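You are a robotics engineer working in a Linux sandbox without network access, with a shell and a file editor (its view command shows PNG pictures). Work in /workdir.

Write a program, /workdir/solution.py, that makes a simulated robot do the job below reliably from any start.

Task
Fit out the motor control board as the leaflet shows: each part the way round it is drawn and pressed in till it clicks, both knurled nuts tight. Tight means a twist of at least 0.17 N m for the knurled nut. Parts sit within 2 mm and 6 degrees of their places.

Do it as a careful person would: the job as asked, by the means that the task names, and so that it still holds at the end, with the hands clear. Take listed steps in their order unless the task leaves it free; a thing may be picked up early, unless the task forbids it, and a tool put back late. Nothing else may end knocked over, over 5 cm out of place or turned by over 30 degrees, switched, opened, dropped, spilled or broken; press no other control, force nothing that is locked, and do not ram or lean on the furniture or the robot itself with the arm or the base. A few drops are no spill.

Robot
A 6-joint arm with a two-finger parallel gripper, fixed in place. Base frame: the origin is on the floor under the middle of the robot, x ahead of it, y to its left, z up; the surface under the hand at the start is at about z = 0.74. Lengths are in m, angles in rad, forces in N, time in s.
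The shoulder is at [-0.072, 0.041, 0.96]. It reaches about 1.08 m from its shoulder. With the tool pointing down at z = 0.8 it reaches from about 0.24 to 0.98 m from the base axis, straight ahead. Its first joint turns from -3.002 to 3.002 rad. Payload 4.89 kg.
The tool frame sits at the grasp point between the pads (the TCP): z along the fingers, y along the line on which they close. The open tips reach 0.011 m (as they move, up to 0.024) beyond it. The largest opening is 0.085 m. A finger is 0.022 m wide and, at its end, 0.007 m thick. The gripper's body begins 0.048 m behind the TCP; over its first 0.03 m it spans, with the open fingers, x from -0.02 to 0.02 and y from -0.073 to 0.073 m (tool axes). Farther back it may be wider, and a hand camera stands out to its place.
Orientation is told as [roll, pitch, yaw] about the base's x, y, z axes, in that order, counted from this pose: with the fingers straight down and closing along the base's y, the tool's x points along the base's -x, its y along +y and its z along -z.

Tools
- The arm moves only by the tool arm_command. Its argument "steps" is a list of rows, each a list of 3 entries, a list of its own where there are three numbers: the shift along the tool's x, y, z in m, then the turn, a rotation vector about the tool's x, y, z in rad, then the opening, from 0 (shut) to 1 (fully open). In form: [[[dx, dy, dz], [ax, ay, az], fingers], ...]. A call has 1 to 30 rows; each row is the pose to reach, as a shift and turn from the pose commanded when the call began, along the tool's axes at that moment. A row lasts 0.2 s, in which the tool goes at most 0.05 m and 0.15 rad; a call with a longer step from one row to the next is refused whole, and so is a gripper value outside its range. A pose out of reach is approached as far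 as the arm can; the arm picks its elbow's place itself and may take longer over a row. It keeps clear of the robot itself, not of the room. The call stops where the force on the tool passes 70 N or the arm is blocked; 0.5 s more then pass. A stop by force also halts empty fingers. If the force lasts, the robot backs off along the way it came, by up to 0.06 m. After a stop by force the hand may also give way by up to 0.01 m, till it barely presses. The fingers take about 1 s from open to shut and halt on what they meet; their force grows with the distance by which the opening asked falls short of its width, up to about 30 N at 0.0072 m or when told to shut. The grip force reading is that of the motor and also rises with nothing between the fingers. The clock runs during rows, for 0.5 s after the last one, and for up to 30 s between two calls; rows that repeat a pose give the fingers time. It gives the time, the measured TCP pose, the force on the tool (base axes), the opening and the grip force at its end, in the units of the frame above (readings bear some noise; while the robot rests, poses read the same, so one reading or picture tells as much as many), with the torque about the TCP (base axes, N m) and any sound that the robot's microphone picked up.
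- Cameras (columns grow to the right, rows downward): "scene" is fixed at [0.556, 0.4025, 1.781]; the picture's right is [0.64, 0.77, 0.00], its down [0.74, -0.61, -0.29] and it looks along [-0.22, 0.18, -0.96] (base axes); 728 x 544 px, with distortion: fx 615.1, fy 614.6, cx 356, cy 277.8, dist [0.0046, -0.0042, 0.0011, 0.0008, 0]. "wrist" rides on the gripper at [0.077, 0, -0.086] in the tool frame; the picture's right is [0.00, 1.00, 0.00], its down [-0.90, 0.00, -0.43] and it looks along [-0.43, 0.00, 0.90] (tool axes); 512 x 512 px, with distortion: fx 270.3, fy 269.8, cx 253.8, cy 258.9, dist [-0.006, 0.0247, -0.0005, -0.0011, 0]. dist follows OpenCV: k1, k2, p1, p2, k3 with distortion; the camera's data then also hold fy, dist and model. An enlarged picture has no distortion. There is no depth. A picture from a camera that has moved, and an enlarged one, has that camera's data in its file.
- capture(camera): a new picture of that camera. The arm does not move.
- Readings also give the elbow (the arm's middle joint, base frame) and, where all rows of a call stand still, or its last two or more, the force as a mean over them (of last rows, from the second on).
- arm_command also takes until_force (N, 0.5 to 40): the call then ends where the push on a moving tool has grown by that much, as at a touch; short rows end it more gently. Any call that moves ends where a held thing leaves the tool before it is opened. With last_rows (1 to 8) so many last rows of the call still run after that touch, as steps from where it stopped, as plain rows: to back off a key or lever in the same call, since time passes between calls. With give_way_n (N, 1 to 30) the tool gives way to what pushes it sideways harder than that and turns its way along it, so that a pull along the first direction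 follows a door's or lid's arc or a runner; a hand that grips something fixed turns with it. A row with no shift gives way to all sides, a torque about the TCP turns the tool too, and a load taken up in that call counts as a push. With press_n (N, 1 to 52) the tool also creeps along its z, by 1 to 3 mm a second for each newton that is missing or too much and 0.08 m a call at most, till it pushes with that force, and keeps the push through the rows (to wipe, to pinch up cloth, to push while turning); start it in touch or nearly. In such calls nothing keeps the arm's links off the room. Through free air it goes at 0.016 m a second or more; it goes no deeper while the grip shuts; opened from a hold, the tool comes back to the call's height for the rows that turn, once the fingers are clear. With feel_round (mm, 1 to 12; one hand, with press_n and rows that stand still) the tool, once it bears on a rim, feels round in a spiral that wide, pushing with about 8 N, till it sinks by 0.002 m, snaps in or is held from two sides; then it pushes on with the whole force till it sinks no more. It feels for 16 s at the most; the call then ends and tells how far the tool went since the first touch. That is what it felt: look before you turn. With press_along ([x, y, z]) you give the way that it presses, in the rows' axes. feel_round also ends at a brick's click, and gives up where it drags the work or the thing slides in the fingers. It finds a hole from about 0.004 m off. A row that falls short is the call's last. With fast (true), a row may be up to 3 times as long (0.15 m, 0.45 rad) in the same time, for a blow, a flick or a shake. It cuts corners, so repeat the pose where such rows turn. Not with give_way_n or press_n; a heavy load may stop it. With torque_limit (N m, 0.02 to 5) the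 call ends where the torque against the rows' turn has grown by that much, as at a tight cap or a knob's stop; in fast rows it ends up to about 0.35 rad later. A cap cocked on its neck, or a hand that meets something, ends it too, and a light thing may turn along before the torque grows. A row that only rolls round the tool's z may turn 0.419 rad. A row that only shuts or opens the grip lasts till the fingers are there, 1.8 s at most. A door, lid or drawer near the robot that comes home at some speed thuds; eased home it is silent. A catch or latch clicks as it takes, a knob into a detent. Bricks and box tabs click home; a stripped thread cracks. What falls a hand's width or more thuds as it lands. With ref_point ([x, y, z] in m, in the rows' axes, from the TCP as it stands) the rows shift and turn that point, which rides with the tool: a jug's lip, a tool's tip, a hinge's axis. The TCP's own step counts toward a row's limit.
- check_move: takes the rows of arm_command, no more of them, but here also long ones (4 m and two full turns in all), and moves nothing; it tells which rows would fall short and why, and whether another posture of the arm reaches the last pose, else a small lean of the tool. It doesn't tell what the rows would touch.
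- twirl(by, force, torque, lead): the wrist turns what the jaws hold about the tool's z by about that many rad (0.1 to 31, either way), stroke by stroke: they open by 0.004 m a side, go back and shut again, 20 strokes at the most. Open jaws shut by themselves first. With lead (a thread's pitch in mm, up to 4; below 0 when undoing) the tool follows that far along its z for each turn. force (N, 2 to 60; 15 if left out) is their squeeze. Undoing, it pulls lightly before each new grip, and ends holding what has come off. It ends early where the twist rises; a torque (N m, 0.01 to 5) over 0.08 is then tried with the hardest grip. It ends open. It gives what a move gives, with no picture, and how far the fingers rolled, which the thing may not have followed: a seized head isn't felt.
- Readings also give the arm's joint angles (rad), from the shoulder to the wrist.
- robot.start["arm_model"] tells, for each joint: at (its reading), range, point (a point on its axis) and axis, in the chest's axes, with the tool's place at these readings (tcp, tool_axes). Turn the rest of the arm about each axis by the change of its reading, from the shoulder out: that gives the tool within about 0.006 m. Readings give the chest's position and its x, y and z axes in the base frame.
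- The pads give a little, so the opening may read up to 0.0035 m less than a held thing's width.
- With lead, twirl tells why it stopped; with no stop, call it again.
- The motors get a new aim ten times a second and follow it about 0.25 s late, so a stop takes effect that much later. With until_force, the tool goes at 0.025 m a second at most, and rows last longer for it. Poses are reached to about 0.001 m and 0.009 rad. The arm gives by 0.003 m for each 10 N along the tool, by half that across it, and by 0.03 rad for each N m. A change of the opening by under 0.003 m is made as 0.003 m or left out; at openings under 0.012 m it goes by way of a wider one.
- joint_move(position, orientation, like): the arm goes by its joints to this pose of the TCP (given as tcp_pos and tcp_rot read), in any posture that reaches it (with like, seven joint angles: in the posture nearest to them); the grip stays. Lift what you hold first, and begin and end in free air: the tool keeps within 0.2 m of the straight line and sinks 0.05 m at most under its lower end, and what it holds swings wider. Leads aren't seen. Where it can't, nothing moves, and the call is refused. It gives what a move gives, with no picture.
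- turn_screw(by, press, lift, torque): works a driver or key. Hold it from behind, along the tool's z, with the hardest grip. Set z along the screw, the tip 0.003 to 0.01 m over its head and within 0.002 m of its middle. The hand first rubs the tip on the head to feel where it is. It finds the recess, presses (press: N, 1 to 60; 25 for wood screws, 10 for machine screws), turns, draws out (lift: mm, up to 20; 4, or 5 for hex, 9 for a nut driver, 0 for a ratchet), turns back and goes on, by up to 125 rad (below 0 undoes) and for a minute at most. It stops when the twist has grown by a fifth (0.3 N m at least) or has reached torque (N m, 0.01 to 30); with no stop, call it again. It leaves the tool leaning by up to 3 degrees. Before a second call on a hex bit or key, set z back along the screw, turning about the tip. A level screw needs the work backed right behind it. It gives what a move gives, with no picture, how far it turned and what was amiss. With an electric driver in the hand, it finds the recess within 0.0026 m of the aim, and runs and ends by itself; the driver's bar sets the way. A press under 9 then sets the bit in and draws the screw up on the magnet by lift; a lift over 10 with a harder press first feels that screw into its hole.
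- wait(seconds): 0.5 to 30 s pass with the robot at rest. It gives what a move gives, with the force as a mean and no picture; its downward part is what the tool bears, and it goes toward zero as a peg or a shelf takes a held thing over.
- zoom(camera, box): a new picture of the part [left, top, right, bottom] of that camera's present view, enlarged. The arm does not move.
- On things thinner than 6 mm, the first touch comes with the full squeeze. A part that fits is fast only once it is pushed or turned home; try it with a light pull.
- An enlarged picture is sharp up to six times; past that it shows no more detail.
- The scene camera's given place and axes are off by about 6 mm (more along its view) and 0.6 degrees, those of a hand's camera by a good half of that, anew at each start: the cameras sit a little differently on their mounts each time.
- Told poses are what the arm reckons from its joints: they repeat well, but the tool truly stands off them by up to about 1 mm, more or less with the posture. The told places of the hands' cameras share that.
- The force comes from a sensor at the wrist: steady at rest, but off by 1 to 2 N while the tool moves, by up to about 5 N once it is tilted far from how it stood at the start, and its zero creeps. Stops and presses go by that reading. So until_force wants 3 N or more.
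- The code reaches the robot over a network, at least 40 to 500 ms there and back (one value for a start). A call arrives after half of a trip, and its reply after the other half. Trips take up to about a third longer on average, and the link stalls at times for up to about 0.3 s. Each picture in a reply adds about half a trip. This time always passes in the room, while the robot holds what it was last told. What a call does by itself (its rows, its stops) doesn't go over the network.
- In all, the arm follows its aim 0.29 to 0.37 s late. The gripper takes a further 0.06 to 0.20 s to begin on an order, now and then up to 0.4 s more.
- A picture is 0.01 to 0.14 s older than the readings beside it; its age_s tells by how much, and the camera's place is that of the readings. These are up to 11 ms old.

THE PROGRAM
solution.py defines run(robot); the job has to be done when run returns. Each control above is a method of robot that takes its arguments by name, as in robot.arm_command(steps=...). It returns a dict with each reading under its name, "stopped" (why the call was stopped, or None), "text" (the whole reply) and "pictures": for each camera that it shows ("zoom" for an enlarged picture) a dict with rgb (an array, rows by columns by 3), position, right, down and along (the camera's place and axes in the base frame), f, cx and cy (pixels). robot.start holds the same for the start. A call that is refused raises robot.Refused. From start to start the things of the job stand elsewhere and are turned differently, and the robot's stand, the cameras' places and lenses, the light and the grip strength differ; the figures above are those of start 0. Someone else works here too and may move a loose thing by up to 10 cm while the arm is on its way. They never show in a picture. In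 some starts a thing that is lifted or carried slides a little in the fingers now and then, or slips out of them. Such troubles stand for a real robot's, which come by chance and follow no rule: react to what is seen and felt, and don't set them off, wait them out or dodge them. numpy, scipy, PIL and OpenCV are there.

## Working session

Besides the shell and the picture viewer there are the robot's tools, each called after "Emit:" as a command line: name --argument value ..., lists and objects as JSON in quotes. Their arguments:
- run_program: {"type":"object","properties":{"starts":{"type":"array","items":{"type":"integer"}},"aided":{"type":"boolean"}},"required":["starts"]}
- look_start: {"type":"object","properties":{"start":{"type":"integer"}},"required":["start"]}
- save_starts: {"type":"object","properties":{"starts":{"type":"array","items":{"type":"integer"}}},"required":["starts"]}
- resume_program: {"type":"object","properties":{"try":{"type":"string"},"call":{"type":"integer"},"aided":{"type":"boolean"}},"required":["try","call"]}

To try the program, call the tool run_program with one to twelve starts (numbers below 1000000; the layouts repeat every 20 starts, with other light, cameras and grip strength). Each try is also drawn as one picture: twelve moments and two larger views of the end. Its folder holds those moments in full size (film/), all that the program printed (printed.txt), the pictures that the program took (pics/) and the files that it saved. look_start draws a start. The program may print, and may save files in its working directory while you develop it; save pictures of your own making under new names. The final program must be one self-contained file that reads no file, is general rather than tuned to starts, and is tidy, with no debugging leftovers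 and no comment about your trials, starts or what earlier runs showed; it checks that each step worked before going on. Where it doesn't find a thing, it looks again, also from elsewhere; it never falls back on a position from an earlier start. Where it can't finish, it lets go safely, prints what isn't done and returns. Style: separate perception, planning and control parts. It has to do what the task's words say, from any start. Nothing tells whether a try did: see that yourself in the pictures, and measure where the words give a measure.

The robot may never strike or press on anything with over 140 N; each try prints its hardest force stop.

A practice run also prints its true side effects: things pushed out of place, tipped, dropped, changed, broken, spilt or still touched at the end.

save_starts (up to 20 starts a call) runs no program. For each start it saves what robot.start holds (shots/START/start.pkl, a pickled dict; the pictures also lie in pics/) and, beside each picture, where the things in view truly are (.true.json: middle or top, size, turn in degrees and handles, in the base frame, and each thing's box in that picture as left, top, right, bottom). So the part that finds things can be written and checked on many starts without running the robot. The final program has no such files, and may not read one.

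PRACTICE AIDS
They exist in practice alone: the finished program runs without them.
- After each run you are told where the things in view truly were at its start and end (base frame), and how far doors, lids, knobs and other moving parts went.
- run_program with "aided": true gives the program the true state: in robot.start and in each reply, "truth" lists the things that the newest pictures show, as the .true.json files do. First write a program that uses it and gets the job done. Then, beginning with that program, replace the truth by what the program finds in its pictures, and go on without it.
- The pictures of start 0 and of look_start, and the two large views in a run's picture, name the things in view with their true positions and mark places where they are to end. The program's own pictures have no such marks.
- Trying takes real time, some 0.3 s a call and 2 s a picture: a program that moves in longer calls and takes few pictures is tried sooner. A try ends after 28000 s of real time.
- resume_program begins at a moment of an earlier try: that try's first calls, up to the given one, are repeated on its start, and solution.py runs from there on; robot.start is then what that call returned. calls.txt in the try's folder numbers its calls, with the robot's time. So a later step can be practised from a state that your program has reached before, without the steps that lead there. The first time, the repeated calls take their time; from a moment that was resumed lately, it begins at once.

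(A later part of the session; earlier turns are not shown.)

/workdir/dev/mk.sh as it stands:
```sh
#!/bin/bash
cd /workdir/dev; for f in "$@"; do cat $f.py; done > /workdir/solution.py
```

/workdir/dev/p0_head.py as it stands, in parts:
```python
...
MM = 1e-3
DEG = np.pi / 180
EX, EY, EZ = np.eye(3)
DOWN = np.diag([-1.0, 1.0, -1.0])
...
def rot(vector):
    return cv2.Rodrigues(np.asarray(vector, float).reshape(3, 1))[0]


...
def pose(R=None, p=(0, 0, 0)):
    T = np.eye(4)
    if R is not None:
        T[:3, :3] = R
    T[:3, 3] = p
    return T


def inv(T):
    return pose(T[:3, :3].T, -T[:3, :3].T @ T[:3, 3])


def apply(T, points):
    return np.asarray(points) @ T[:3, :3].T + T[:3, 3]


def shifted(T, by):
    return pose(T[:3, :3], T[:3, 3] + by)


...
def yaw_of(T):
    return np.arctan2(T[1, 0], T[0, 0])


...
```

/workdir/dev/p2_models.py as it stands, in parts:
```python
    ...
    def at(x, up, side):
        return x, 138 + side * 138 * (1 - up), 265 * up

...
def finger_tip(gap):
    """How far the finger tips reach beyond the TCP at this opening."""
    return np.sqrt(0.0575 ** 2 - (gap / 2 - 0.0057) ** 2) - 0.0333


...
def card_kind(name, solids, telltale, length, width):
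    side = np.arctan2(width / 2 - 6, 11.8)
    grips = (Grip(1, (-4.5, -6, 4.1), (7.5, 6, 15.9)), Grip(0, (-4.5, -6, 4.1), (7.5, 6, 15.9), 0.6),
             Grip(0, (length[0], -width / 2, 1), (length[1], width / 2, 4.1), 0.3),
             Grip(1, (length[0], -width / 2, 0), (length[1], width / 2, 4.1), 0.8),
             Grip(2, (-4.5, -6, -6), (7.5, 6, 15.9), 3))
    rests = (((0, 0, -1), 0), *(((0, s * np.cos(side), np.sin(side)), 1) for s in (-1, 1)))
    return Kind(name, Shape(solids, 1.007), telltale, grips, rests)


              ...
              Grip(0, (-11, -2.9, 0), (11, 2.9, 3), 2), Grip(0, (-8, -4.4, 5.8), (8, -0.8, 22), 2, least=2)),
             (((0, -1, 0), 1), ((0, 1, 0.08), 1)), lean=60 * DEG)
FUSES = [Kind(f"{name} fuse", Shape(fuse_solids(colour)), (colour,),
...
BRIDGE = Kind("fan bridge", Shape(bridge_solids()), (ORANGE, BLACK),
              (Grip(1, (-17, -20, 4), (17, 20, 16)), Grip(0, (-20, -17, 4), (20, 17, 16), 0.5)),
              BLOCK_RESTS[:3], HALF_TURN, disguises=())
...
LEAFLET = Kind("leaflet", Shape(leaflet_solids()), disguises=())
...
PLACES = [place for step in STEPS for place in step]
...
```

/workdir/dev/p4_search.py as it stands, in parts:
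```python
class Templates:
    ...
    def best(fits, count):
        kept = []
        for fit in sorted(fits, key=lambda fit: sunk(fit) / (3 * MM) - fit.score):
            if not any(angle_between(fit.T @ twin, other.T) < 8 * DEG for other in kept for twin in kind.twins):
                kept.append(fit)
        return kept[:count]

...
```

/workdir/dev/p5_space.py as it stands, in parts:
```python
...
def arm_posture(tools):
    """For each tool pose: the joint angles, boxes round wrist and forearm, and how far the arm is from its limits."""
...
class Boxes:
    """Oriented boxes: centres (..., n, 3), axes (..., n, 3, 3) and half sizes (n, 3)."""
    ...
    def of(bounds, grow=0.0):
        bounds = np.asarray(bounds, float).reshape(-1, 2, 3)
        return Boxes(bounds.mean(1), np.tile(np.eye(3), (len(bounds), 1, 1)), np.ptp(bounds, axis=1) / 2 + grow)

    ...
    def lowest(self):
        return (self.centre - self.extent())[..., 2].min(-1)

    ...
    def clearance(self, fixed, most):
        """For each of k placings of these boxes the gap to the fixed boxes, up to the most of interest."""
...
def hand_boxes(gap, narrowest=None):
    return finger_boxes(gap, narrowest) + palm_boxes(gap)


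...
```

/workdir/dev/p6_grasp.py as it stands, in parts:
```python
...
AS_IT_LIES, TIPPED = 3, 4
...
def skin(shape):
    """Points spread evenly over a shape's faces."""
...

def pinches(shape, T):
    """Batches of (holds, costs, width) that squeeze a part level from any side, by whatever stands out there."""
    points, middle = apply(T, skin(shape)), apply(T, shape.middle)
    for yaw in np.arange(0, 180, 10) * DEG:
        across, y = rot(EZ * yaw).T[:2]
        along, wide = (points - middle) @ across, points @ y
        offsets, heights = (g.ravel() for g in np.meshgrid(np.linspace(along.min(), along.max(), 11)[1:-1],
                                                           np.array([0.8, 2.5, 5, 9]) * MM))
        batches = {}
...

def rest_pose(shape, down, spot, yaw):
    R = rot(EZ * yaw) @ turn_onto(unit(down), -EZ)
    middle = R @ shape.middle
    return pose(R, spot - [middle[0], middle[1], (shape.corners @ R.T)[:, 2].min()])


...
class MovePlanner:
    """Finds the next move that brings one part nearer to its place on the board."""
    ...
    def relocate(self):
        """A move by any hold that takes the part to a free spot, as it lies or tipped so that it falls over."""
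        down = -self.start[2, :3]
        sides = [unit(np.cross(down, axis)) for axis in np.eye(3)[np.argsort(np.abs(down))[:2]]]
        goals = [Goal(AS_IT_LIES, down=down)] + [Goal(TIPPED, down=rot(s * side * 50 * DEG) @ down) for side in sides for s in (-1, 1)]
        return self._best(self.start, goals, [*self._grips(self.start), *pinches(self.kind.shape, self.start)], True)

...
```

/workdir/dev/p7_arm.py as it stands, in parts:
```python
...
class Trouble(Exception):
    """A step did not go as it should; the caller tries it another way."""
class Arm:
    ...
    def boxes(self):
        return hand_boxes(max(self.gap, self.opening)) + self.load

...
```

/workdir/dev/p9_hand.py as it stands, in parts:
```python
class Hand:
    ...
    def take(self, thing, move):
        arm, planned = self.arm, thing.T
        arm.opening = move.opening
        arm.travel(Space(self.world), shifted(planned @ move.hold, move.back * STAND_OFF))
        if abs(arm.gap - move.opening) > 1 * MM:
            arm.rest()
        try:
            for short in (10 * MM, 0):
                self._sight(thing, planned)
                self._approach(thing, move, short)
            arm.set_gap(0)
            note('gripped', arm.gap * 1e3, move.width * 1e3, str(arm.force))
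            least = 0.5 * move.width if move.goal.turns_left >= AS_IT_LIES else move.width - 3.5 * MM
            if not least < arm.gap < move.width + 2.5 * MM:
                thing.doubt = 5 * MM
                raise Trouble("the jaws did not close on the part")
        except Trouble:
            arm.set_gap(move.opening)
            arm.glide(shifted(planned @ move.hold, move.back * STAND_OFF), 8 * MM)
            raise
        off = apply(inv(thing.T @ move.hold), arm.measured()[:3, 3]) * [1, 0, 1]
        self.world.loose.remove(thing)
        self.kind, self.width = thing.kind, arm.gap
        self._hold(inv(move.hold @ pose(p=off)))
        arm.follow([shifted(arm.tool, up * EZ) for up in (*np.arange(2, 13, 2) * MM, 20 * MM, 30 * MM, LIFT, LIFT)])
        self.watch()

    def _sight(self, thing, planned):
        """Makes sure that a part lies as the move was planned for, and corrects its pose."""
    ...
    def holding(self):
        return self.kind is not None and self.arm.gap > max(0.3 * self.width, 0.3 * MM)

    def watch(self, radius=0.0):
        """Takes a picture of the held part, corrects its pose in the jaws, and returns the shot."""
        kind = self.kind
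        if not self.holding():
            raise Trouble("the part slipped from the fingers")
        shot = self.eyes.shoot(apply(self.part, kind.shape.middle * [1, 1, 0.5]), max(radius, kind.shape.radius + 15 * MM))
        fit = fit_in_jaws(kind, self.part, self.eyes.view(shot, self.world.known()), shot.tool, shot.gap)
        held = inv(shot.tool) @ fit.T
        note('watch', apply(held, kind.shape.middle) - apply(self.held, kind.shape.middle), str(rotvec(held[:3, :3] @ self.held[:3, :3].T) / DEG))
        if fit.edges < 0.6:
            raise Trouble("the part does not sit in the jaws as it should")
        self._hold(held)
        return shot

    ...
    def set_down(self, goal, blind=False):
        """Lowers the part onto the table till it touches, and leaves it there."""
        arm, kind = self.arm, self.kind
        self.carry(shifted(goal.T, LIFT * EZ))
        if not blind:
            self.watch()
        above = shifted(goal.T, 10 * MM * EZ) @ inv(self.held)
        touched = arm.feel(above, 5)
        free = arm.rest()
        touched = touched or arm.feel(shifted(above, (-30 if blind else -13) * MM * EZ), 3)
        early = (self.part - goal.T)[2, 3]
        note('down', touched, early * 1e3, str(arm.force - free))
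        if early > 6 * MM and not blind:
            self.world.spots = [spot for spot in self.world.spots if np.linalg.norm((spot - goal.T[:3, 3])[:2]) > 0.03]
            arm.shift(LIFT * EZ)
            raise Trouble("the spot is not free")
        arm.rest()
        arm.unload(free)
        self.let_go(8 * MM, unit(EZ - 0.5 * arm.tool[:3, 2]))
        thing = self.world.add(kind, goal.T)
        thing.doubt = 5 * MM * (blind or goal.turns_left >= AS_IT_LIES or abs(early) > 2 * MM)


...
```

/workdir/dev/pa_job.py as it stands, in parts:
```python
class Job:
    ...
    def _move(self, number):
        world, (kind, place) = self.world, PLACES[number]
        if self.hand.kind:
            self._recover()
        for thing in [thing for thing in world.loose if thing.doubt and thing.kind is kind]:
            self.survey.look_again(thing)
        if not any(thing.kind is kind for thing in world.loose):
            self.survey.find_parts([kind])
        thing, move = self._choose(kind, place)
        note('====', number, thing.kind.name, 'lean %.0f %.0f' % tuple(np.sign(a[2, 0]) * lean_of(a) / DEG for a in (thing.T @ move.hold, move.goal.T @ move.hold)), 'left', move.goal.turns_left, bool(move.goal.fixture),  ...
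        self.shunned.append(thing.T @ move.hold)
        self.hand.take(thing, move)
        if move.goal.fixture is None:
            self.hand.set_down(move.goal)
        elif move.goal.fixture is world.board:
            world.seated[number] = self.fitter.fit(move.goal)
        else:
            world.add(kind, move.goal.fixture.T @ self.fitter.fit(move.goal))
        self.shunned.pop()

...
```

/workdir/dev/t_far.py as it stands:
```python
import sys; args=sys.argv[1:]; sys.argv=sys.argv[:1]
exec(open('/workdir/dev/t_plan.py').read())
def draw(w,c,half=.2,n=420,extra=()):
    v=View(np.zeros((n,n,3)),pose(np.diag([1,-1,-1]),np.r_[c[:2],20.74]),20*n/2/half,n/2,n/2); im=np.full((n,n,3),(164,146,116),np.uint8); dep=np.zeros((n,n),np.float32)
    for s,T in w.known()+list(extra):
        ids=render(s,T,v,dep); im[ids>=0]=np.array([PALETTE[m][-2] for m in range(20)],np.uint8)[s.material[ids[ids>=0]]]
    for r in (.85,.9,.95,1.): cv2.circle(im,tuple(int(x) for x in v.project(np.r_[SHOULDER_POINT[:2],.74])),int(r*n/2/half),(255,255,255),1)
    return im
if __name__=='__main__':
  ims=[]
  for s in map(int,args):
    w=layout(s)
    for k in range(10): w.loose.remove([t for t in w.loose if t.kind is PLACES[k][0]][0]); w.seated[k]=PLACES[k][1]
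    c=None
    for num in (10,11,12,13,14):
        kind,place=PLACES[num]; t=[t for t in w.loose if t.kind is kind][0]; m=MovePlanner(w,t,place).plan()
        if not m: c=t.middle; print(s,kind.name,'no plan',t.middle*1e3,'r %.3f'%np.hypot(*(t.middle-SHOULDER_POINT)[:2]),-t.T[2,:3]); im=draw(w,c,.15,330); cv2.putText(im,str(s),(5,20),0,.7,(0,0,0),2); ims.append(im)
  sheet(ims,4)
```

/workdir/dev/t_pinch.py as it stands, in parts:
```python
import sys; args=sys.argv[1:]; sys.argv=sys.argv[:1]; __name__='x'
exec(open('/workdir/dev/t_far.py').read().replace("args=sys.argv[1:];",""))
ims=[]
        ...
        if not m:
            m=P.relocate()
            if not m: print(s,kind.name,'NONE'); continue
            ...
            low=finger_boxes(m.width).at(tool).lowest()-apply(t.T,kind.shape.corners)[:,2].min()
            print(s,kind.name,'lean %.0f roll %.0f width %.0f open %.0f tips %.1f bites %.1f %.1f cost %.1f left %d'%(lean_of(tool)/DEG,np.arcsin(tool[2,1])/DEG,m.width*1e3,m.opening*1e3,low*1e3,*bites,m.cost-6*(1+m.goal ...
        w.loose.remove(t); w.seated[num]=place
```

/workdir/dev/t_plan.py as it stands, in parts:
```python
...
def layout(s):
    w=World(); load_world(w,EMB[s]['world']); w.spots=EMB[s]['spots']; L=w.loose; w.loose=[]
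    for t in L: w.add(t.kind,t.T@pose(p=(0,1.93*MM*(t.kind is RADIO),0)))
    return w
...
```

View /workdir/runs/019_start9/pics/000_scene.png

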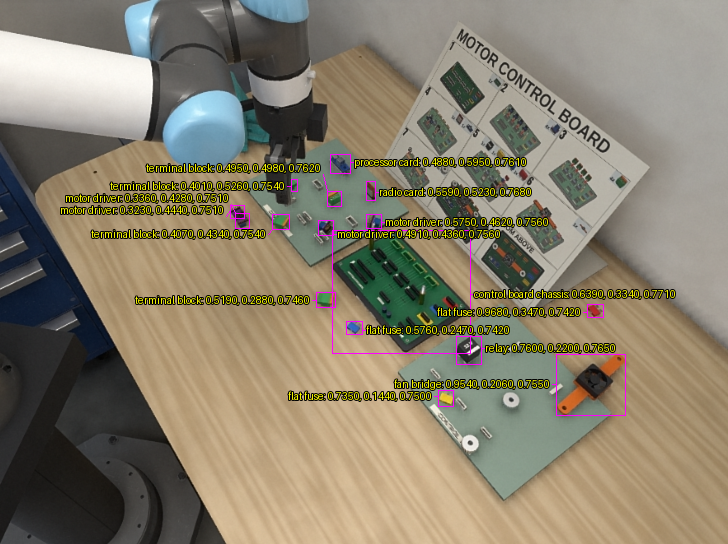

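```bash
cd /workdir/dev; python3 - <<'E'
from PIL import Image
im=Image.open('/workdir/runs/017_start1/film.png'); print(im.size)
import glob; print(sorted(glob.glob('/workdir/runs/017_start1/film/*')))
print(sorted(glob.glob('/workdir/runs/016_start9/film/*')))
E
```

```text
(1280, 1000)
['/workdir/runs/017_start1/film/00_0s.png', '/workdir/runs/017_start1/film/01_47s.png', '/workdir/runs/017_start1/film/02_82s.png', '/workdir/runs/017_start1/film/03_142s.png', '/workdir/runs/017_start1/film/04_227s.png', '/workdir/runs/017_start1/film/05_312s.png', '/workdir/runs/017_start1/film/06_484s.png', '/workdir/runs/017_start1/film/07_635s.png', '/workdir/runs/017_start1/film/08_788s.png', '/workdir/runs/017_start1/film/09_972s.png', '/workdir/runs/017_start1/film/10_1137s.png', '/workdir/runs/017_start1/film/11_1345s.png']
['/workdir/runs/016_start9/film/00_0s.png', '/workdir/runs/016_start9/film/01_26s.png', '/workdir/runs/016_start9/film/02_49s.png', '/workdir/runs/016_start9/film/03_78s.png', '/workdir/runs/016_start9/film/04_100s.png', '/workdir/runs/016_start9/film/05_133s.png', '/workdir/runs/016_start9/film/06_176s.png', '/workdir/runs/016_start9/film/07_220s.png', '/workdir/runs/016_start9/film/08_277s.png', '/workdir/runs/016_start9/film/09_346s.png', '/workdir/runs/016_start9/film/10_438s.png', '/workdir/runs/016_start9/film/11_532s.png']
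```

```bash
cd /workdir/dev; python3 - <<'E'
s=open('p6_grasp.py').read()
a=s.index('def pinches('); b=s.index('def rest_pose(')
s=s[:a]+'''def pinches(kind, T):
    """Batches of (holds, costs, width) that squeeze a part level from any side; those across its core hold best."""
    shape = kind.shape
    points, core = apply(T, skin(shape)), apply(T, kind.core)
    offsets, heights = (g.ravel() for g in np.meshgrid(np.linspace(-0.8, 0.8, 11) * shape.radius, np.array([0.8, 2.5, 5, 9]) * MM))
    for yaw in np.arange(0, 180, 6) * DEG:
        across, y = rot(EZ * yaw).T[:2]
        along, wide = (points - core) @ across, points @ y
        batches = {}
        for lean in np.arange(-55, 56, 11) * DEG:
            z = across * np.sin(lean) - EZ * np.cos(lean)
            x = np.cross(y, z)
            tips = core + np.outer(offsets, across) + x * 11 * MM * np.sign(x[2]) * min(abs(lean) / 0.4, 1)
            tips[:, 2] = points[:, 2].min() + heights + 11 * MM * abs(x[2])
            inside = np.minimum((tips @ z)[:, None] - points @ z, 11 * MM - np.abs((tips @ x)[:, None] - points @ x))
            for tip, depth in zip(tips, inside):
                between = np.flatnonzero(depth > -0.5 * MM)
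                if depth.max() < 1.5 * MM:
                    continue
                low, high = wide[between].min(), wide[between].max()
                a, b = (points[between[np.abs(wide[between] - face) < 0.4 * MM]].mean(0) for face in (low, high))
                skew = np.linalg.norm(np.cross(b - a, y)) / (high - low + 1e-6)
                if skew < 1 and 3 * MM < high - low < 60 * MM:
                    width = np.ceil((high - low) / MM) * MM
                    p = tip + y * ((low + high) / 2 - tip @ y) - finger_tip(width) * z
                    off_core = abs(np.average(along[between], weights=depth[between] + 0.5 * MM)) / shape.radius
                    cost = 2 * skew + (6 * MM / depth.max()) ** 2 + 12 * off_core
                    batches.setdefault(width, []).extend((pose(np.c_[s * x, s * y, z], p), cost) for s in (-1, 1))
        for width, rows in batches.items():
            holds = inv(T) @ np.array([tool for tool, _ in rows])
            free = hand_boxes(width + 10 * MM, width + 1 * MM).at(holds).clearance(Boxes.of(shape.boxes), 1 * MM) > -0.1 * MM
            if free.any():
                yield holds[free], np.array([cost for _, cost in rows])[free] + 3, width


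'''+s[b:]
s=s.replace('*pinches(self.kind.shape, self.start)','*pinches(self.kind, self.start)')
open('p6_grasp.py','w').write(s)
def sub(f,a,b):
    s=open(f).read(); assert s.count(a)==1,(f,a,s.count(a)); open(f,'w').write(s.replace(a,b))
sub('p2_models.py','telltale, grips, rests)','telltale, grips, rests, core=EZ * 7 * MM)')
sub('p2_models.py','(((0, -1, 0), 1), ((0, 1, 0.08), 1)), lean=60 * DEG)','(((0, -1, 0), 1), ((0, 1, 0.08), 1)), lean=60 * DEG, core=EZ * 14 * MM)')
sub('t_pinch.py',"'closing in part',m.hold[:3,1]","'closing in part',m.hold[:3,1],'core off %.1f'%(1e3*np.cross(tool[:3,1],EZ)@(apply(t.T,kind.core)-apply(tool,pts[b]).mean(0))),'%.0fs'%(time.time()-t0)")
sub('t_pinch.py',"m=P.relocate()","t0=time.time(); m=P.relocate()")
E
OMP_NUM_THREADS=1 python3 t_pinch.py 0 6 8 9 > /tmp/o1 & OMP_NUM_THREADS=1 python3 t_pinch.py 11 14 16 17 >/tmp/o2; wait; cat /tmp/o1 /tmp/o2
```

```text
0 fan bridge lean 44 roll 0 width 47 open 57 tips 9.0 bites 0.2 0.6 cost 7.1 left 3 closing in part [0.66 0.76 0.  ] core off -11.5 2s
6 blue fuse lean 11 roll 0 width 21 open 31 tips 0.8 bites 1.1 3.6 cost 7.9 left 3 closing in part [0.05 0.06 1.  ] core off 0.1 2s
8 yellow fuse lean 55 roll 0 width 24 open 28 tips 0.8 bites 1.0 1.7 cost 13.2 left 3 closing in part [-0.43  0.06  0.9 ] core off -1.4 2s
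9 red fuse lean 44 roll 0 width 23 open 33 tips 0.8 bites 2.8 1.9 cost 9.5 left 3 closing in part [ 0.74  0.04 -0.67] core off 0.1 2s
11 red fuse lean 44 roll -0 width 25 open 35 tips 0.8 bites 1.7 1.0 cost 10.0 left 3 closing in part [ 0.52 -0.04 -0.85] core off 0.3 1s
14 yellow fuse lean 22 roll 0 width 23 open 33 tips 0.8 bites 3.7 2.3 cost 8.0 left 3 closing in part [ 0.81  0.05 -0.58] core off 0.7 2s
16 yellow fuse lean 33 roll -0 width 23 open 33 tips 2.8 bites 3.3 1.8 cost 8.1 left 3 closing in part [0.94 0.13 0.32] core off -0.5 2s
16 blue fuse lean 40 roll -0 width 19 open 29 tips 2.7 bites 5.4 5.4 cost 2.3 left 4 closing in part [1. 0. 0.] core off -0.4 11s
17 red fuse lean 44 roll 0 width 25 open 35 tips 0.8 bites 1.1 0.4 cost 9.8 left 3 closing in part [ 0.56  0.05 -0.83] core off 0.3 1s
```

```bash
cd /workdir/dev; python3 - <<'E'
def sub(f,a,b):
    s=open(f).read(); assert s.count(a)==1,(f,a,s.count(a)); open(f,'w').write(s.replace(a,b))
sub('p6_grasp.py','0.5 * MM)) / shape.radius','0.5 * MM)) / width')
sub('p6_grasp.py','12 * off_core','20 * off_core')
sub('p6_grasp.py','3 * MM < high - low < 60 * MM','3 * MM < high - low < 70 * MM')
sub('p9_hand.py','''        self.watch()

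    def _sight''','''        if not self.holding():
            raise Trouble("the part slipped from the fingers")
        if move.goal.turns_left < AS_IT_LIES:
            self.watch()

    def _sight''')
sub('pa_job.py','self.hand.set_down(move.goal)','self.hand.set_down(move.goal, blind=move.goal.turns_left >= AS_IT_LIES)')
sub('p9_hand.py','(blind or goal.turns_left >= AS_IT_LIES or abs(early) > 2 * MM)','(blind or abs(early) > 2 * MM)')
E
OMP_NUM_THREADS=1 python3 t_pinch.py 0; cat > /tmp/q2.py <<'E'
import sys; sys.argv=sys.argv[:1]; __name__='x'
exec(open('/workdir/dev/t_far.py').read())
w=layout(0); t=[t for t in w.loose if t.kind is BRIDGE][0]; w.loose=[t]; P=MovePlanner(w,t,PLACES[14][1]); L=w.fixtures[LEAFLET]; mid=t.middle
print(yaw_of(t.T)/DEG, apply(inv(L.T),mid)*1e3)
for lean in (33,44,50,55,60):
    row=''
    for yaw in range(0,360,10):
        R=rot(EZ*(yaw*DEG+yaw_of(t.T)))@rot(EY*lean*DEG)@DOWN; best=(-1,'R')
        for flip in (0,1):
            T=pose(R@rot(EZ*np.pi*flip),mid); corner=apply(T,[11*MM*np.sign(-T[2,0])*(lean>0),0,finger_tip(.05)]); T=shifted(T,np.r_[mid[:2],w.table+5*MM]-corner)
            j,arm,slack=arm_posture(T[None]); H=hand_boxes(.06,.05).at(T[None]); lb=L.boxes()
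            if slack[0]<0: continue
            c=[(H.clearance(lb,.01)[0],'h'),(arm.clearance(lb,.01)[0],'a'),(H.lowest()[0]-w.table,'f'),((H+arm).clearance(P.space.boxes,.01)[0]+1e-5,'o')]
            m=min(c); m=(m[0],'#') if m[0]>.0005 else (m[0],m[1].upper() if m[0]<-.008 else m[1]); best=max(best,m)
        row+=best[1].replace('R','.')
    print('%2d'%lean,row)
E
python3 /tmp/q2.py
```

```text
0 fan bridge lean 44 roll 0 width 49 open 59 tips 9.0 bites 1.5 0.9 cost 10.1 left 3 closing in part [0.57 0.82 0.  ] core off -11.5 2s
-67.03181526785366 [310.74  59.98   6.46]
33 ....................................
44 ..............................h##...
50 .............................HH###..
55 .............................HOOOO..
60 .............................OOOOO..
```

```bash
cd /workdir/dev; sed -i 's/hand_boxes(width + 10 \* MM, width + 1 \* MM).at(holds)/hand_boxes(width + 10 * MM, width + 4 * MM).at(holds)/' p6_grasp.py; OMP_NUM_THREADS=1 python3 t_pinch.py 0 9 11; ./mk.sh $(cat base.txt) dbg st xa; echo "NUMS={None:(10,11,12,13,14,15,16)}" >> ../solution.py
```

```text
0 fan bridge lean 44 roll -0 width 55 open 65 tips 5.0 bites 7.8 7.7 cost 4.8 left 3 closing in part [-0.73 -0.68 -0.  ] core off -0.3 2s
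9 red fuse lean 44 roll 0 width 23 open 33 tips 0.8 bites 2.8 1.9 cost 9.5 left 3 closing in part [ 0.74  0.04 -0.67] core off 0.1 2s
11 red fuse lean 44 roll 0 width 25 open 35 tips 0.8 bites 1.0 1.7 cost 10.0 left 3 closing in part [-0.52  0.04  0.85] core off -0.3 1s
```

Emit:
run_program --starts '[0,6,8,9,11,14,16,17]'

```text
start 0: the program ran to its end; ended at 1391 s after 594 calls; force stops 0; side effects: none; picture: runs/020_start0/film.png
truly, at the start (base frame, m): control board chassis middle [0.315, 0.688, 0.771], turned 0.0 degrees; fan bridge middle [0.622, 0.818, 0.755], turned 108.0 degrees; motor driver middle [-0.012, 0.608, 0.756], turned 118.0 degrees; terminal block middle [0.006, 0.682, 0.754], turned -71.0 degrees; motor driver middle [0.02, 0.601, 0.756], turned -65.0 degrees; terminal block middle [0.12, 0.651, 0.754], turned -159.0 degrees; motor driver middle [0.404, 0.581, 0.751], turned 111.0 degrees; terminal block middle [0.106, 0.725, 0.754], turned -121.0 degrees; motor driver middle [0.195, 0.572, 0.751], turned 107.0 degrees; terminal block middle [0.236, 0.523, 0.746], turned 107.0 degrees; flat fuse middle [0.68, 0.542, 0.742], turned 66.0 degrees; flat fuse middle [0.445, 0.591, 0.75], turned 129.0 degrees; flat fuse middle [0.533, 0.568, 0.742], turned -35.0 degrees; relay middle [0.334, 0.573, 0.753], turned -4.0 degrees; processor card middle [0.024, 0.766, 0.761], turned 0.0 degrees; radio card middle [0.125, 0.765, 0.768], turned 0.0 degrees
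truly, at the end (base frame, m): control board chassis middle [0.315, 0.688, 0.771], turned 0.0 degrees; fan bridge middle [0.295, 0.694, 0.794], turned 0.0 degrees; motor driver middle [-0.012, 0.608, 0.756], turned 118.0 degrees; terminal block middle [0.006, 0.682, 0.754], turned -71.0 degrees; motor driver middle [0.02, 0.601, 0.756], turned -65.0 degrees; terminal block middle [0.12, 0.651, 0.754], turned -159.0 degrees; motor driver middle [0.404, 0.581, 0.751], turned 111.0 degrees; terminal block middle [0.106, 0.725, 0.754], turned -121.0 degrees; motor driver middle [0.195, 0.572, 0.751], turned 107.0 degrees; flat fuse middle [0.393, 0.735, 0.766], turned -180.0 degrees; flat fuse middle [0.393, 0.708, 0.766], turned -180.0 degrees; flat fuse middle [0.393, 0.681, 0.766], turned -180.0 degrees; relay middle [0.387, 0.648, 0.771], turned 0.0 degrees; processor card middle [0.024, 0.766, 0.761], turned 0.0 degrees; radio card middle [0.125, 0.765, 0.768], turned 0.0 degrees; knurled nut middle [0.225, 0.694, 0.797], turned 102.0 degrees
0 seated [10, 11, 12, 13, 14, 15, 16] 134 1329 35

start 6: the program ran to its end; ended at 1026 s after 391 calls; force stops 0; side effects: none; picture: runs/020_start6/film.png
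truly, at the start (base frame, m): control board chassis middle [0.638, 0.435, 0.771], turned -90.0 degrees; fan bridge middle [0.757, 0.12, 0.758], turned -31.0 degrees; motor driver middle [0.512, 0.743, 0.751], turned 86.0 degrees; terminal block middle [0.519, 0.688, 0.75], turned 121.0 degrees; motor driver middle [0.494, 0.701, 0.751], turned -8.0 degrees; terminal block middle [0.686, 0.678, 0.754], turned 65.0 degrees; motor driver middle [0.516, 0.438, 0.751], turned -97.0 degrees; terminal block middle [0.638, 0.632, 0.754], turned -121.0 degrees; motor driver middle [0.571, 0.685, 0.756], turned -131.0 degrees; terminal block middle [0.717, 0.574, 0.754], turned 122.0 degrees; flat fuse middle [0.489, 0.112, 0.742], turned 113.0 degrees; flat fuse middle [0.525, 0.268, 0.742], turned 171.0 degrees; flat fuse middle [0.56, 0.236, 0.75], turned -160.0 degrees; relay middle [0.535, 0.329, 0.753], turned -65.0 degrees; processor card middle [0.523, 0.522, 0.749], turned 52.0 degrees; radio card middle [0.715, 0.625, 0.768], turned -90.0 degrees
truly, at the end (base frame, m): control board chassis middle [0.638, 0.435, 0.771], turned -90.0 degrees; fan bridge middle [0.643, 0.455, 0.794], turned -90.0 degrees; motor driver middle [0.512, 0.743, 0.751], turned 86.0 degrees; terminal block middle [0.519, 0.688, 0.75], turned 121.0 degrees; motor driver middle [0.494, 0.701, 0.751], turned -8.0 degrees; terminal block middle [0.686, 0.678, 0.754], turned 65.0 degrees; motor driver middle [0.516, 0.438, 0.751], turned -97.0 degrees; terminal block middle [0.638, 0.632, 0.754], turned -121.0 degrees; motor driver middle [0.571, 0.685, 0.756], turned -131.0 degrees; terminal block middle [0.717, 0.574, 0.754], turned 122.0 degrees; flat fuse middle [0.684, 0.357, 0.766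], turned 90.0 degrees; flat fuse middle [0.657, 0.357, 0.766], turned -90.0 degrees; flat fuse middle [0.63, 0.357, 0.766], turned 90.0 degrees; relay middle [0.597, 0.363, 0.771], turned -90.0 degrees; processor card middle [0.523, 0.522, 0.749], turned 52.0 degrees; radio card middle [0.715, 0.625, 0.768], turned -90.0 degrees
6 seated [10, 11, 12, 13, 14, 15, 16] 88 991 22

start 8: the program ran to its end; ended at 792 s after 270 calls; force stops 0; side effects: none; picture: runs/020_start8/film.png
truly, at the start (base frame, m): control board chassis middle [0.651, 0.297, 0.771], turned 53.0 degrees; fan bridge middle [0.901, 0.18, 0.763], turned -45.0 degrees; motor driver middle [0.413, 0.427, 0.756], turned -141.0 degrees; terminal block middle [0.465, 0.392, 0.754], turned -134.0 degrees; motor driver middle [0.331, 0.436, 0.748], turned -32.0 degrees; terminal block middle [0.487, 0.469, 0.754], turned -147.0 degrees; motor driver middle [0.465, 0.289, 0.751], turned -38.0 degrees; terminal block middle [0.561, 0.466, 0.754], turned 78.0 degrees; motor driver middle [0.621, 0.443, 0.756], turned 51.0 degrees; terminal block middle [0.422, 0.319, 0.746], turned 86.0 degrees; flat fuse middle [0.907, -0.057, 0.742], turned -129.0 degrees; flat fuse middle [0.682, 0.095, 0.742], turned 139.0 degrees; flat fuse middle [0.981, 0.261, 0.742], turned 59.0 degrees; relay middle [0.714, 0.19, 0.753], turned -37.0 degrees; processor card middle [0.472, 0.579, 0.756], turned 34.0 degrees; radio card middle [0.591, 0.488, 0.768], turned -44.0 degrees
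truly, at the end (base frame, m): control board chassis middle [0.65, 0.297, 0.771], turned 53.0 degrees; fan bridge middle [0.634, 0.284, 0.794], turned 53.0 degrees; motor driver middle [0.413, 0.427, 0.756], turned -141.0 degrees; terminal block middle [0.465, 0.392, 0.754], turned -134.0 degrees; motor driver middle [0.331, 0.436, 0.748], turned -32.0 degrees; terminal block middle [0.561, 0.466, 0.754], turned 78.0 degrees; motor driver middle [0.621, 0.443, 0.756], turned 51.0 degrees; flat fuse middle [0.66, 0.387, 0.766], turned 53.0 degrees; flat fuse middle [0.682, 0.371, 0.766], turned 53.0 degrees; flat fuse middle [0.704, 0.355, 0.766], turned -127.0 degrees; relay middle [0.726, 0.33, 0.772], turned 53.0 degrees; processor card middle [0.472, 0.579, 0.756], turned 34.0 degrees; radio card middle [0.591, 0.488, 0.768], turned -44.0 degrees; knurled nut middle [0.676, 0.341, 0.797], turned -179.0 degrees; knurled nut middle [0.592, 0.229, 0.797], turned -166.0 degrees; control board leaflet middle [0.84, 0.465, 0.873], turned -45.0 degrees
8 seated [10, 11, 12, 13, 14, 15, 16] 53 776 14

start 9: the program ran to its end; ended at 1024 s after 383 calls; force stops 0; side effects: none; picture: runs/020_start9/film.png
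truly, at the start (base frame, m): control board chassis middle [0.639, 0.334, 0.771], turned -45.0 degrees; fan bridge middle [0.954, 0.206, 0.755], turned -131.0 degrees; motor driver middle [0.323, 0.444, 0.751], turned 44.0 degrees; terminal block middle [0.407, 0.434, 0.754], turned 77.0 degrees; motor driver middle [0.336, 0.428, 0.751], turned -140.0 degrees; terminal block middle [0.401, 0.526, 0.754], turned -38.0 degrees; motor driver middle [0.491, 0.436, 0.756], turned -111.0 degrees; terminal block middle [0.495, 0.498, 0.762], turned 45.0 degrees; motor driver middle [0.575, 0.462, 0.756], turned 82.0 degrees; terminal block middle [0.519, 0.288, 0.746], turned 89.0 degrees; flat fuse middle [0.968, 0.347, 0.742], turned -54.0 degrees; flat fuse middle [0.576, 0.247, 0.742], turned -29.0 degrees; flat fuse middle [0.735, 0.144, 0.75], turned -15.0 degrees; relay middle [0.76, 0.22, 0.765], turned 45.0 degrees; processor card middle [0.488, 0.595, 0.761], turned -45.0 degrees; radio card middle [0.559, 0.523, 0.768], turned -45.0 degrees
truly, at the end (base frame, m): control board chassis middle [0.638, 0.334, 0.771], turned -45.0 degrees; fan bridge middle [0.628, 0.353, 0.794], turned -45.0 degrees; motor driver middle [0.575, 0.462, 0.756], turned 82.0 degrees; terminal block middle [0.519, 0.288, 0.746], turned 89.0 degrees; flat fuse middle [0.723, 0.185, 0.75], turned -45.0 degrees; flat fuse middle [0.707, 0.293, 0.766], turned -45.0 degrees; flat fuse middle [0.688, 0.273, 0.766], turned 135.0 degrees; relay middle [0.66, 0.254, 0.771], turned -45.0 degrees; knurled nut middle [0.579, 0.402, 0.797], turned -21.0 degrees; knurled nut middle [0.678, 0.303, 0.797], turned -55.0 degrees; fuse board middle [0.819, 0.168, 0.748], turned -45.0 degrees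; control board leaflet middle [0.78, 0.533, 0.873], turned -46.0 degrees; module board middle [0.472, 0.515, 0.748], turned -45.0 degrees
9 seated [10, 11, 13, 14, 15, 16] 92 959 26

start 11: the program ran to its end; ended at 1346 s after 563 calls; force stops 0; side effects: none; picture: runs/020_start11/film.png
truly, at the start (base frame, m): control board chassis middle [0.638, -0.215, 0.771], turned -90.0 degrees; fan bridge middle [0.489, -0.557, 0.748], turned 113.0 degrees; motor driver middle [0.5, 0.077, 0.751], turned -139.0 degrees; terminal block middle [0.554, 0.012, 0.754], turned 3.0 degrees; motor driver middle [0.519, 0.17, 0.751], turned 144.0 degrees; terminal block middle [0.652, 0.058, 0.762], turned -90.0 degrees; motor driver middle [0.717, 0.123, 0.756], turned 5.0 degrees; terminal block middle [0.699, 0.015, 0.754], turned -67.0 degrees; motor driver middle [0.489, 0.0, 0.751], turned 178.0 degrees; terminal block middle [0.61, -0.064, 0.754], turned -134.0 degrees; flat fuse middle [0.868, -0.468, 0.742], turned -163.0 degrees; flat fuse middle [0.521, -0.305, 0.742], turned -76.0 degrees; flat fuse middle [0.673, -0.591, 0.75], turned -102.0 degrees; relay middle [0.619, -0.393, 0.761], turned 12.0 degrees; processor card middle [0.716, 0.076, 0.761], turned -90.0 degrees; radio card middle [0.715, -0.025, 0.768], turned -90.0 degrees
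truly, at the end (base frame, m): control board chassis middle [0.638, -0.215, 0.771], turned -90.0 degrees; fan bridge middle [0.644, -0.195, 0.794], turned 90.0 degrees; motor driver middle [0.5, 0.077, 0.751], turned -139.0 degrees; terminal block middle [0.554, 0.012, 0.754], turned 3.0 degrees; motor driver middle [0.519, 0.17, 0.751], turned 144.0 degrees; terminal block middle [0.652, 0.058, 0.762], turned -90.0 degrees; motor driver middle [0.717, 0.123, 0.756], turned 5.0 degrees; terminal block middle [0.699, 0.015, 0.754], turned -67.0 degrees; motor driver middle [0.489, 0.0, 0.751], turned 178.0 degrees; terminal block middle [0.61, -0.064, 0.754], turned -134.0 degrees; flat fuse middle [0.684, -0.293, 0.766], turned -90.0 degrees; flat fuse middle [0.657, -0.293, 0.766], turned 90.0 degrees; flat fuse middle [0.63, -0.293, 0.766], turned 90.0 degrees; relay middle [0.597, -0.287, 0.771], turned -90.0 degrees; processor card middle [0.716, 0.076, 0.761], turned -90.0 degrees; radio card middle [0.715, -0.025, 0.768], turned -90.0 degrees
11 seated [10, 11, 12, 13, 14, 15, 16] 118 1262 28

start 14: the program ran to its end; ended at 1126 s after 440 calls; force stops 0; side effects: none; picture: runs/020_start14/film.png
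truly, at the start (base frame, m): control board chassis middle [0.315, 0.688, 0.771], turned 0.0 degrees; fan bridge middle [0.7, 0.706, 0.752], turned -85.0 degrees; motor driver middle [-0.068, 0.61, 0.751], turned -92.0 degrees; terminal block middle [0.196, 0.533, 0.746], turned -136.0 degrees; motor driver middle [0.01, 0.523, 0.751], turned -9.0 degrees; terminal block middle [0.066, 0.716, 0.754], turned 88.0 degrees; motor driver middle [-0.034, 0.72, 0.756], turned 155.0 degrees; terminal block middle [0.098, 0.702, 0.762], turned 90.0 degrees; motor driver middle [0.084, 0.557, 0.751], turned 116.0 degrees; terminal block middle [0.16, 0.749, 0.754], turned -174.0 degrees; flat fuse middle [0.579, 0.877, 0.742], turned -178.0 degrees; flat fuse middle [0.466, 0.536, 0.742], turned -17.0 degrees; flat fuse middle [0.641, 0.801, 0.75], turned -102.0 degrees; relay middle [0.309, 0.559, 0.753], turned 168.0 degrees; processor card middle [0.025, 0.766, 0.761], turned 0.0 degrees; radio card middle [0.125, 0.765, 0.768], turned 0.0 degrees
truly, at the end (base frame, m): control board chassis middle [0.315, 0.688, 0.771], turned 0.0 degrees; fan bridge middle [0.295, 0.694, 0.794], turned 0.0 degrees; motor driver middle [-0.068, 0.61, 0.751], turned -92.0 degrees; terminal block middle [0.196, 0.533, 0.746], turned -136.0 degrees; motor driver middle [0.01, 0.523, 0.751], turned -9.0 degrees; terminal block middle [0.066, 0.716, 0.754], turned 88.0 degrees; motor driver middle [-0.034, 0.72, 0.756], turned 155.0 degrees; terminal block middle [0.098, 0.702, 0.762], turned 90.0 degrees; motor driver middle [0.084, 0.557, 0.751], turned 116.0 degrees; terminal block middle [0.16, 0.749, 0.754], turned -174.0 degrees; flat fuse middle [0.393, 0.734, 0.766], turned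 180.0 degrees; flat fuse middle [0.393, 0.707, 0.766], turned 0.0 degrees; flat fuse middle [0.393, 0.68, 0.766], turned 180.0 degrees; relay middle [0.387, 0.647, 0.771], turned 0.0 degrees; processor card middle [0.025, 0.766, 0.761], turned 0.0 degrees; radio card middle [0.125, 0.765, 0.768], turned 0.0 degrees
14 seated [10, 11, 12, 13, 14, 15, 16] 89 1072 20

start 16: the program ran to its end; ended at 1359 s after 517 calls; force stops 0; side effects: none; picture: runs/020_start16/film.png
truly, at the start (base frame, m): control board chassis middle [0.315, 0.738, 0.771], turned 0.0 degrees; fan bridge middle [0.56, 0.814, 0.763], turned 0.0 degrees; motor driver middle [-0.073, 0.704, 0.748], turned -151.0 degrees; terminal block middle [0.171, 0.78, 0.754], turned 177.0 degrees; motor driver middle [0.035, 0.608, 0.748], turned 162.0 degrees; terminal block middle [0.054, 0.774, 0.754], turned -121.0 degrees; motor driver middle [0.104, 0.577, 0.751], turned -81.0 degrees; terminal block middle [0.121, 0.696, 0.754], turned 176.0 degrees; motor driver middle [0.099, 0.62, 0.75], turned 10.0 degrees; terminal block middle [0.357, 0.626, 0.746], turned -95.0 degrees; flat fuse middle [0.558, 0.605, 0.742], turned 33.0 degrees; flat fuse middle [0.426, 0.699, 0.75], turned -92.0 degrees; flat fuse middle [0.614, 0.864, 0.746], turned -171.0 degrees; relay middle [0.46, 0.627, 0.758], turned -97.0 degrees; processor card middle [0.025, 0.816, 0.761], turned 0.0 degrees; radio card middle [0.125, 0.815, 0.768], turned 0.0 degrees
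truly, at the end (base frame, m): control board chassis middle [0.316, 0.739, 0.771], turned 0.0 degrees; fan bridge middle [0.295, 0.745, 0.794], turned 0.0 degrees; motor driver middle [-0.073, 0.704, 0.748], turned -151.0 degrees; terminal block middle [0.171, 0.78, 0.754], turned 177.0 degrees; motor driver middle [0.035, 0.608, 0.748], turned 162.0 degrees; terminal block middle [0.054, 0.774, 0.754], turned -121.0 degrees; motor driver middle [0.104, 0.577, 0.751], turned -81.0 degrees; terminal block middle [0.121, 0.696, 0.754], turned 176.0 degrees; motor driver middle [0.099, 0.62, 0.75], turned 10.0 degrees; terminal block middle [0.357, 0.626, 0.746], turned -95.0 degrees; flat fuse middle [0.393, 0.785, 0.766], turned 0.0 degrees; flat fuse middle [0.393, 0.758, 0.766], turned 0.0 degrees; flat fuse middle [0.394, 0.731, 0.766], turned -180.0 degrees; relay middle [0.388, 0.698, 0.772], turned 0.0 degrees; processor card middle [0.025, 0.816, 0.761], turned 0.0 degrees; knurled nut middle [0.226, 0.744, 0.797], turned -101.0 degrees
16 seated [10, 11, 12, 13, 14, 15, 16] 127 1211 79

start 17: the program ran to its end; ended at 992 s after 347 calls; force stops 0; side effects: none; picture: runs/020_start17/film.png
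truly, at the start (base frame, m): control board chassis middle [0.709, 0.334, 0.771], turned -45.0 degrees; fan bridge middle [0.936, 0.21, 0.763], turned -46.0 degrees; motor driver middle [0.417, 0.439, 0.751], turned 96.0 degrees; terminal block middle [0.494, 0.302, 0.746], turned 87.0 degrees; motor driver middle [0.362, 0.474, 0.751], turned -35.0 degrees; terminal block middle [0.547, 0.504, 0.754], turned -52.0 degrees; motor driver middle [0.539, 0.307, 0.751], turned -78.0 degrees; terminal block middle [0.571, 0.53, 0.754], turned -93.0 degrees; motor driver middle [0.616, 0.482, 0.756], turned 159.0 degrees; terminal block middle [0.44, 0.401, 0.746], turned 115.0 degrees; flat fuse middle [1.016, 0.279, 0.742], turned -81.0 degrees; flat fuse middle [0.594, 0.101, 0.742], turned 120.0 degrees; flat fuse middle [0.874, 0.03, 0.75], turned 21.0 degrees; relay middle [0.687, 0.212, 0.753], turned -38.0 degrees; processor card middle [0.587, 0.445, 0.756], turned 74.0 degrees; radio card middle [0.629, 0.523, 0.768], turned -45.0 degrees
truly, at the end (base frame, m): control board chassis middle [0.709, 0.334, 0.771], turned -45.0 degrees; fan bridge middle [0.698, 0.353, 0.794], turned -45.0 degrees; motor driver middle [0.417, 0.439, 0.751], turned 96.0 degrees; terminal block middle [0.494, 0.302, 0.746], turned 87.0 degrees; motor driver middle [0.362, 0.474, 0.751], turned -35.0 degrees; terminal block middle [0.547, 0.504, 0.754], turned -52.0 degrees; motor driver middle [0.539, 0.307, 0.751], turned -78.0 degrees; terminal block middle [0.571, 0.53, 0.754], turned -93.0 degrees; motor driver middle [0.616, 0.482, 0.756], turned 159.0 degrees; terminal block middle [0.44, 0.401, 0.746], turned 115.0 degrees; flat fuse middle [0.797, 0.312, 0.766],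 turned -45.0 degrees; flat fuse middle [0.778, 0.292, 0.766], turned 135.0 degrees; flat fuse middle [0.758, 0.274, 0.766], turned 135.0 degrees; relay middle [0.731, 0.254, 0.771], turned -45.0 degrees; processor card middle [0.587, 0.445, 0.756], turned 74.0 degrees; radio card middle [0.629, 0.523, 0.768], turned -45.0 degrees
17 seated [10, 11, 12, 13, 14, 15, 16] 73 927 19
```

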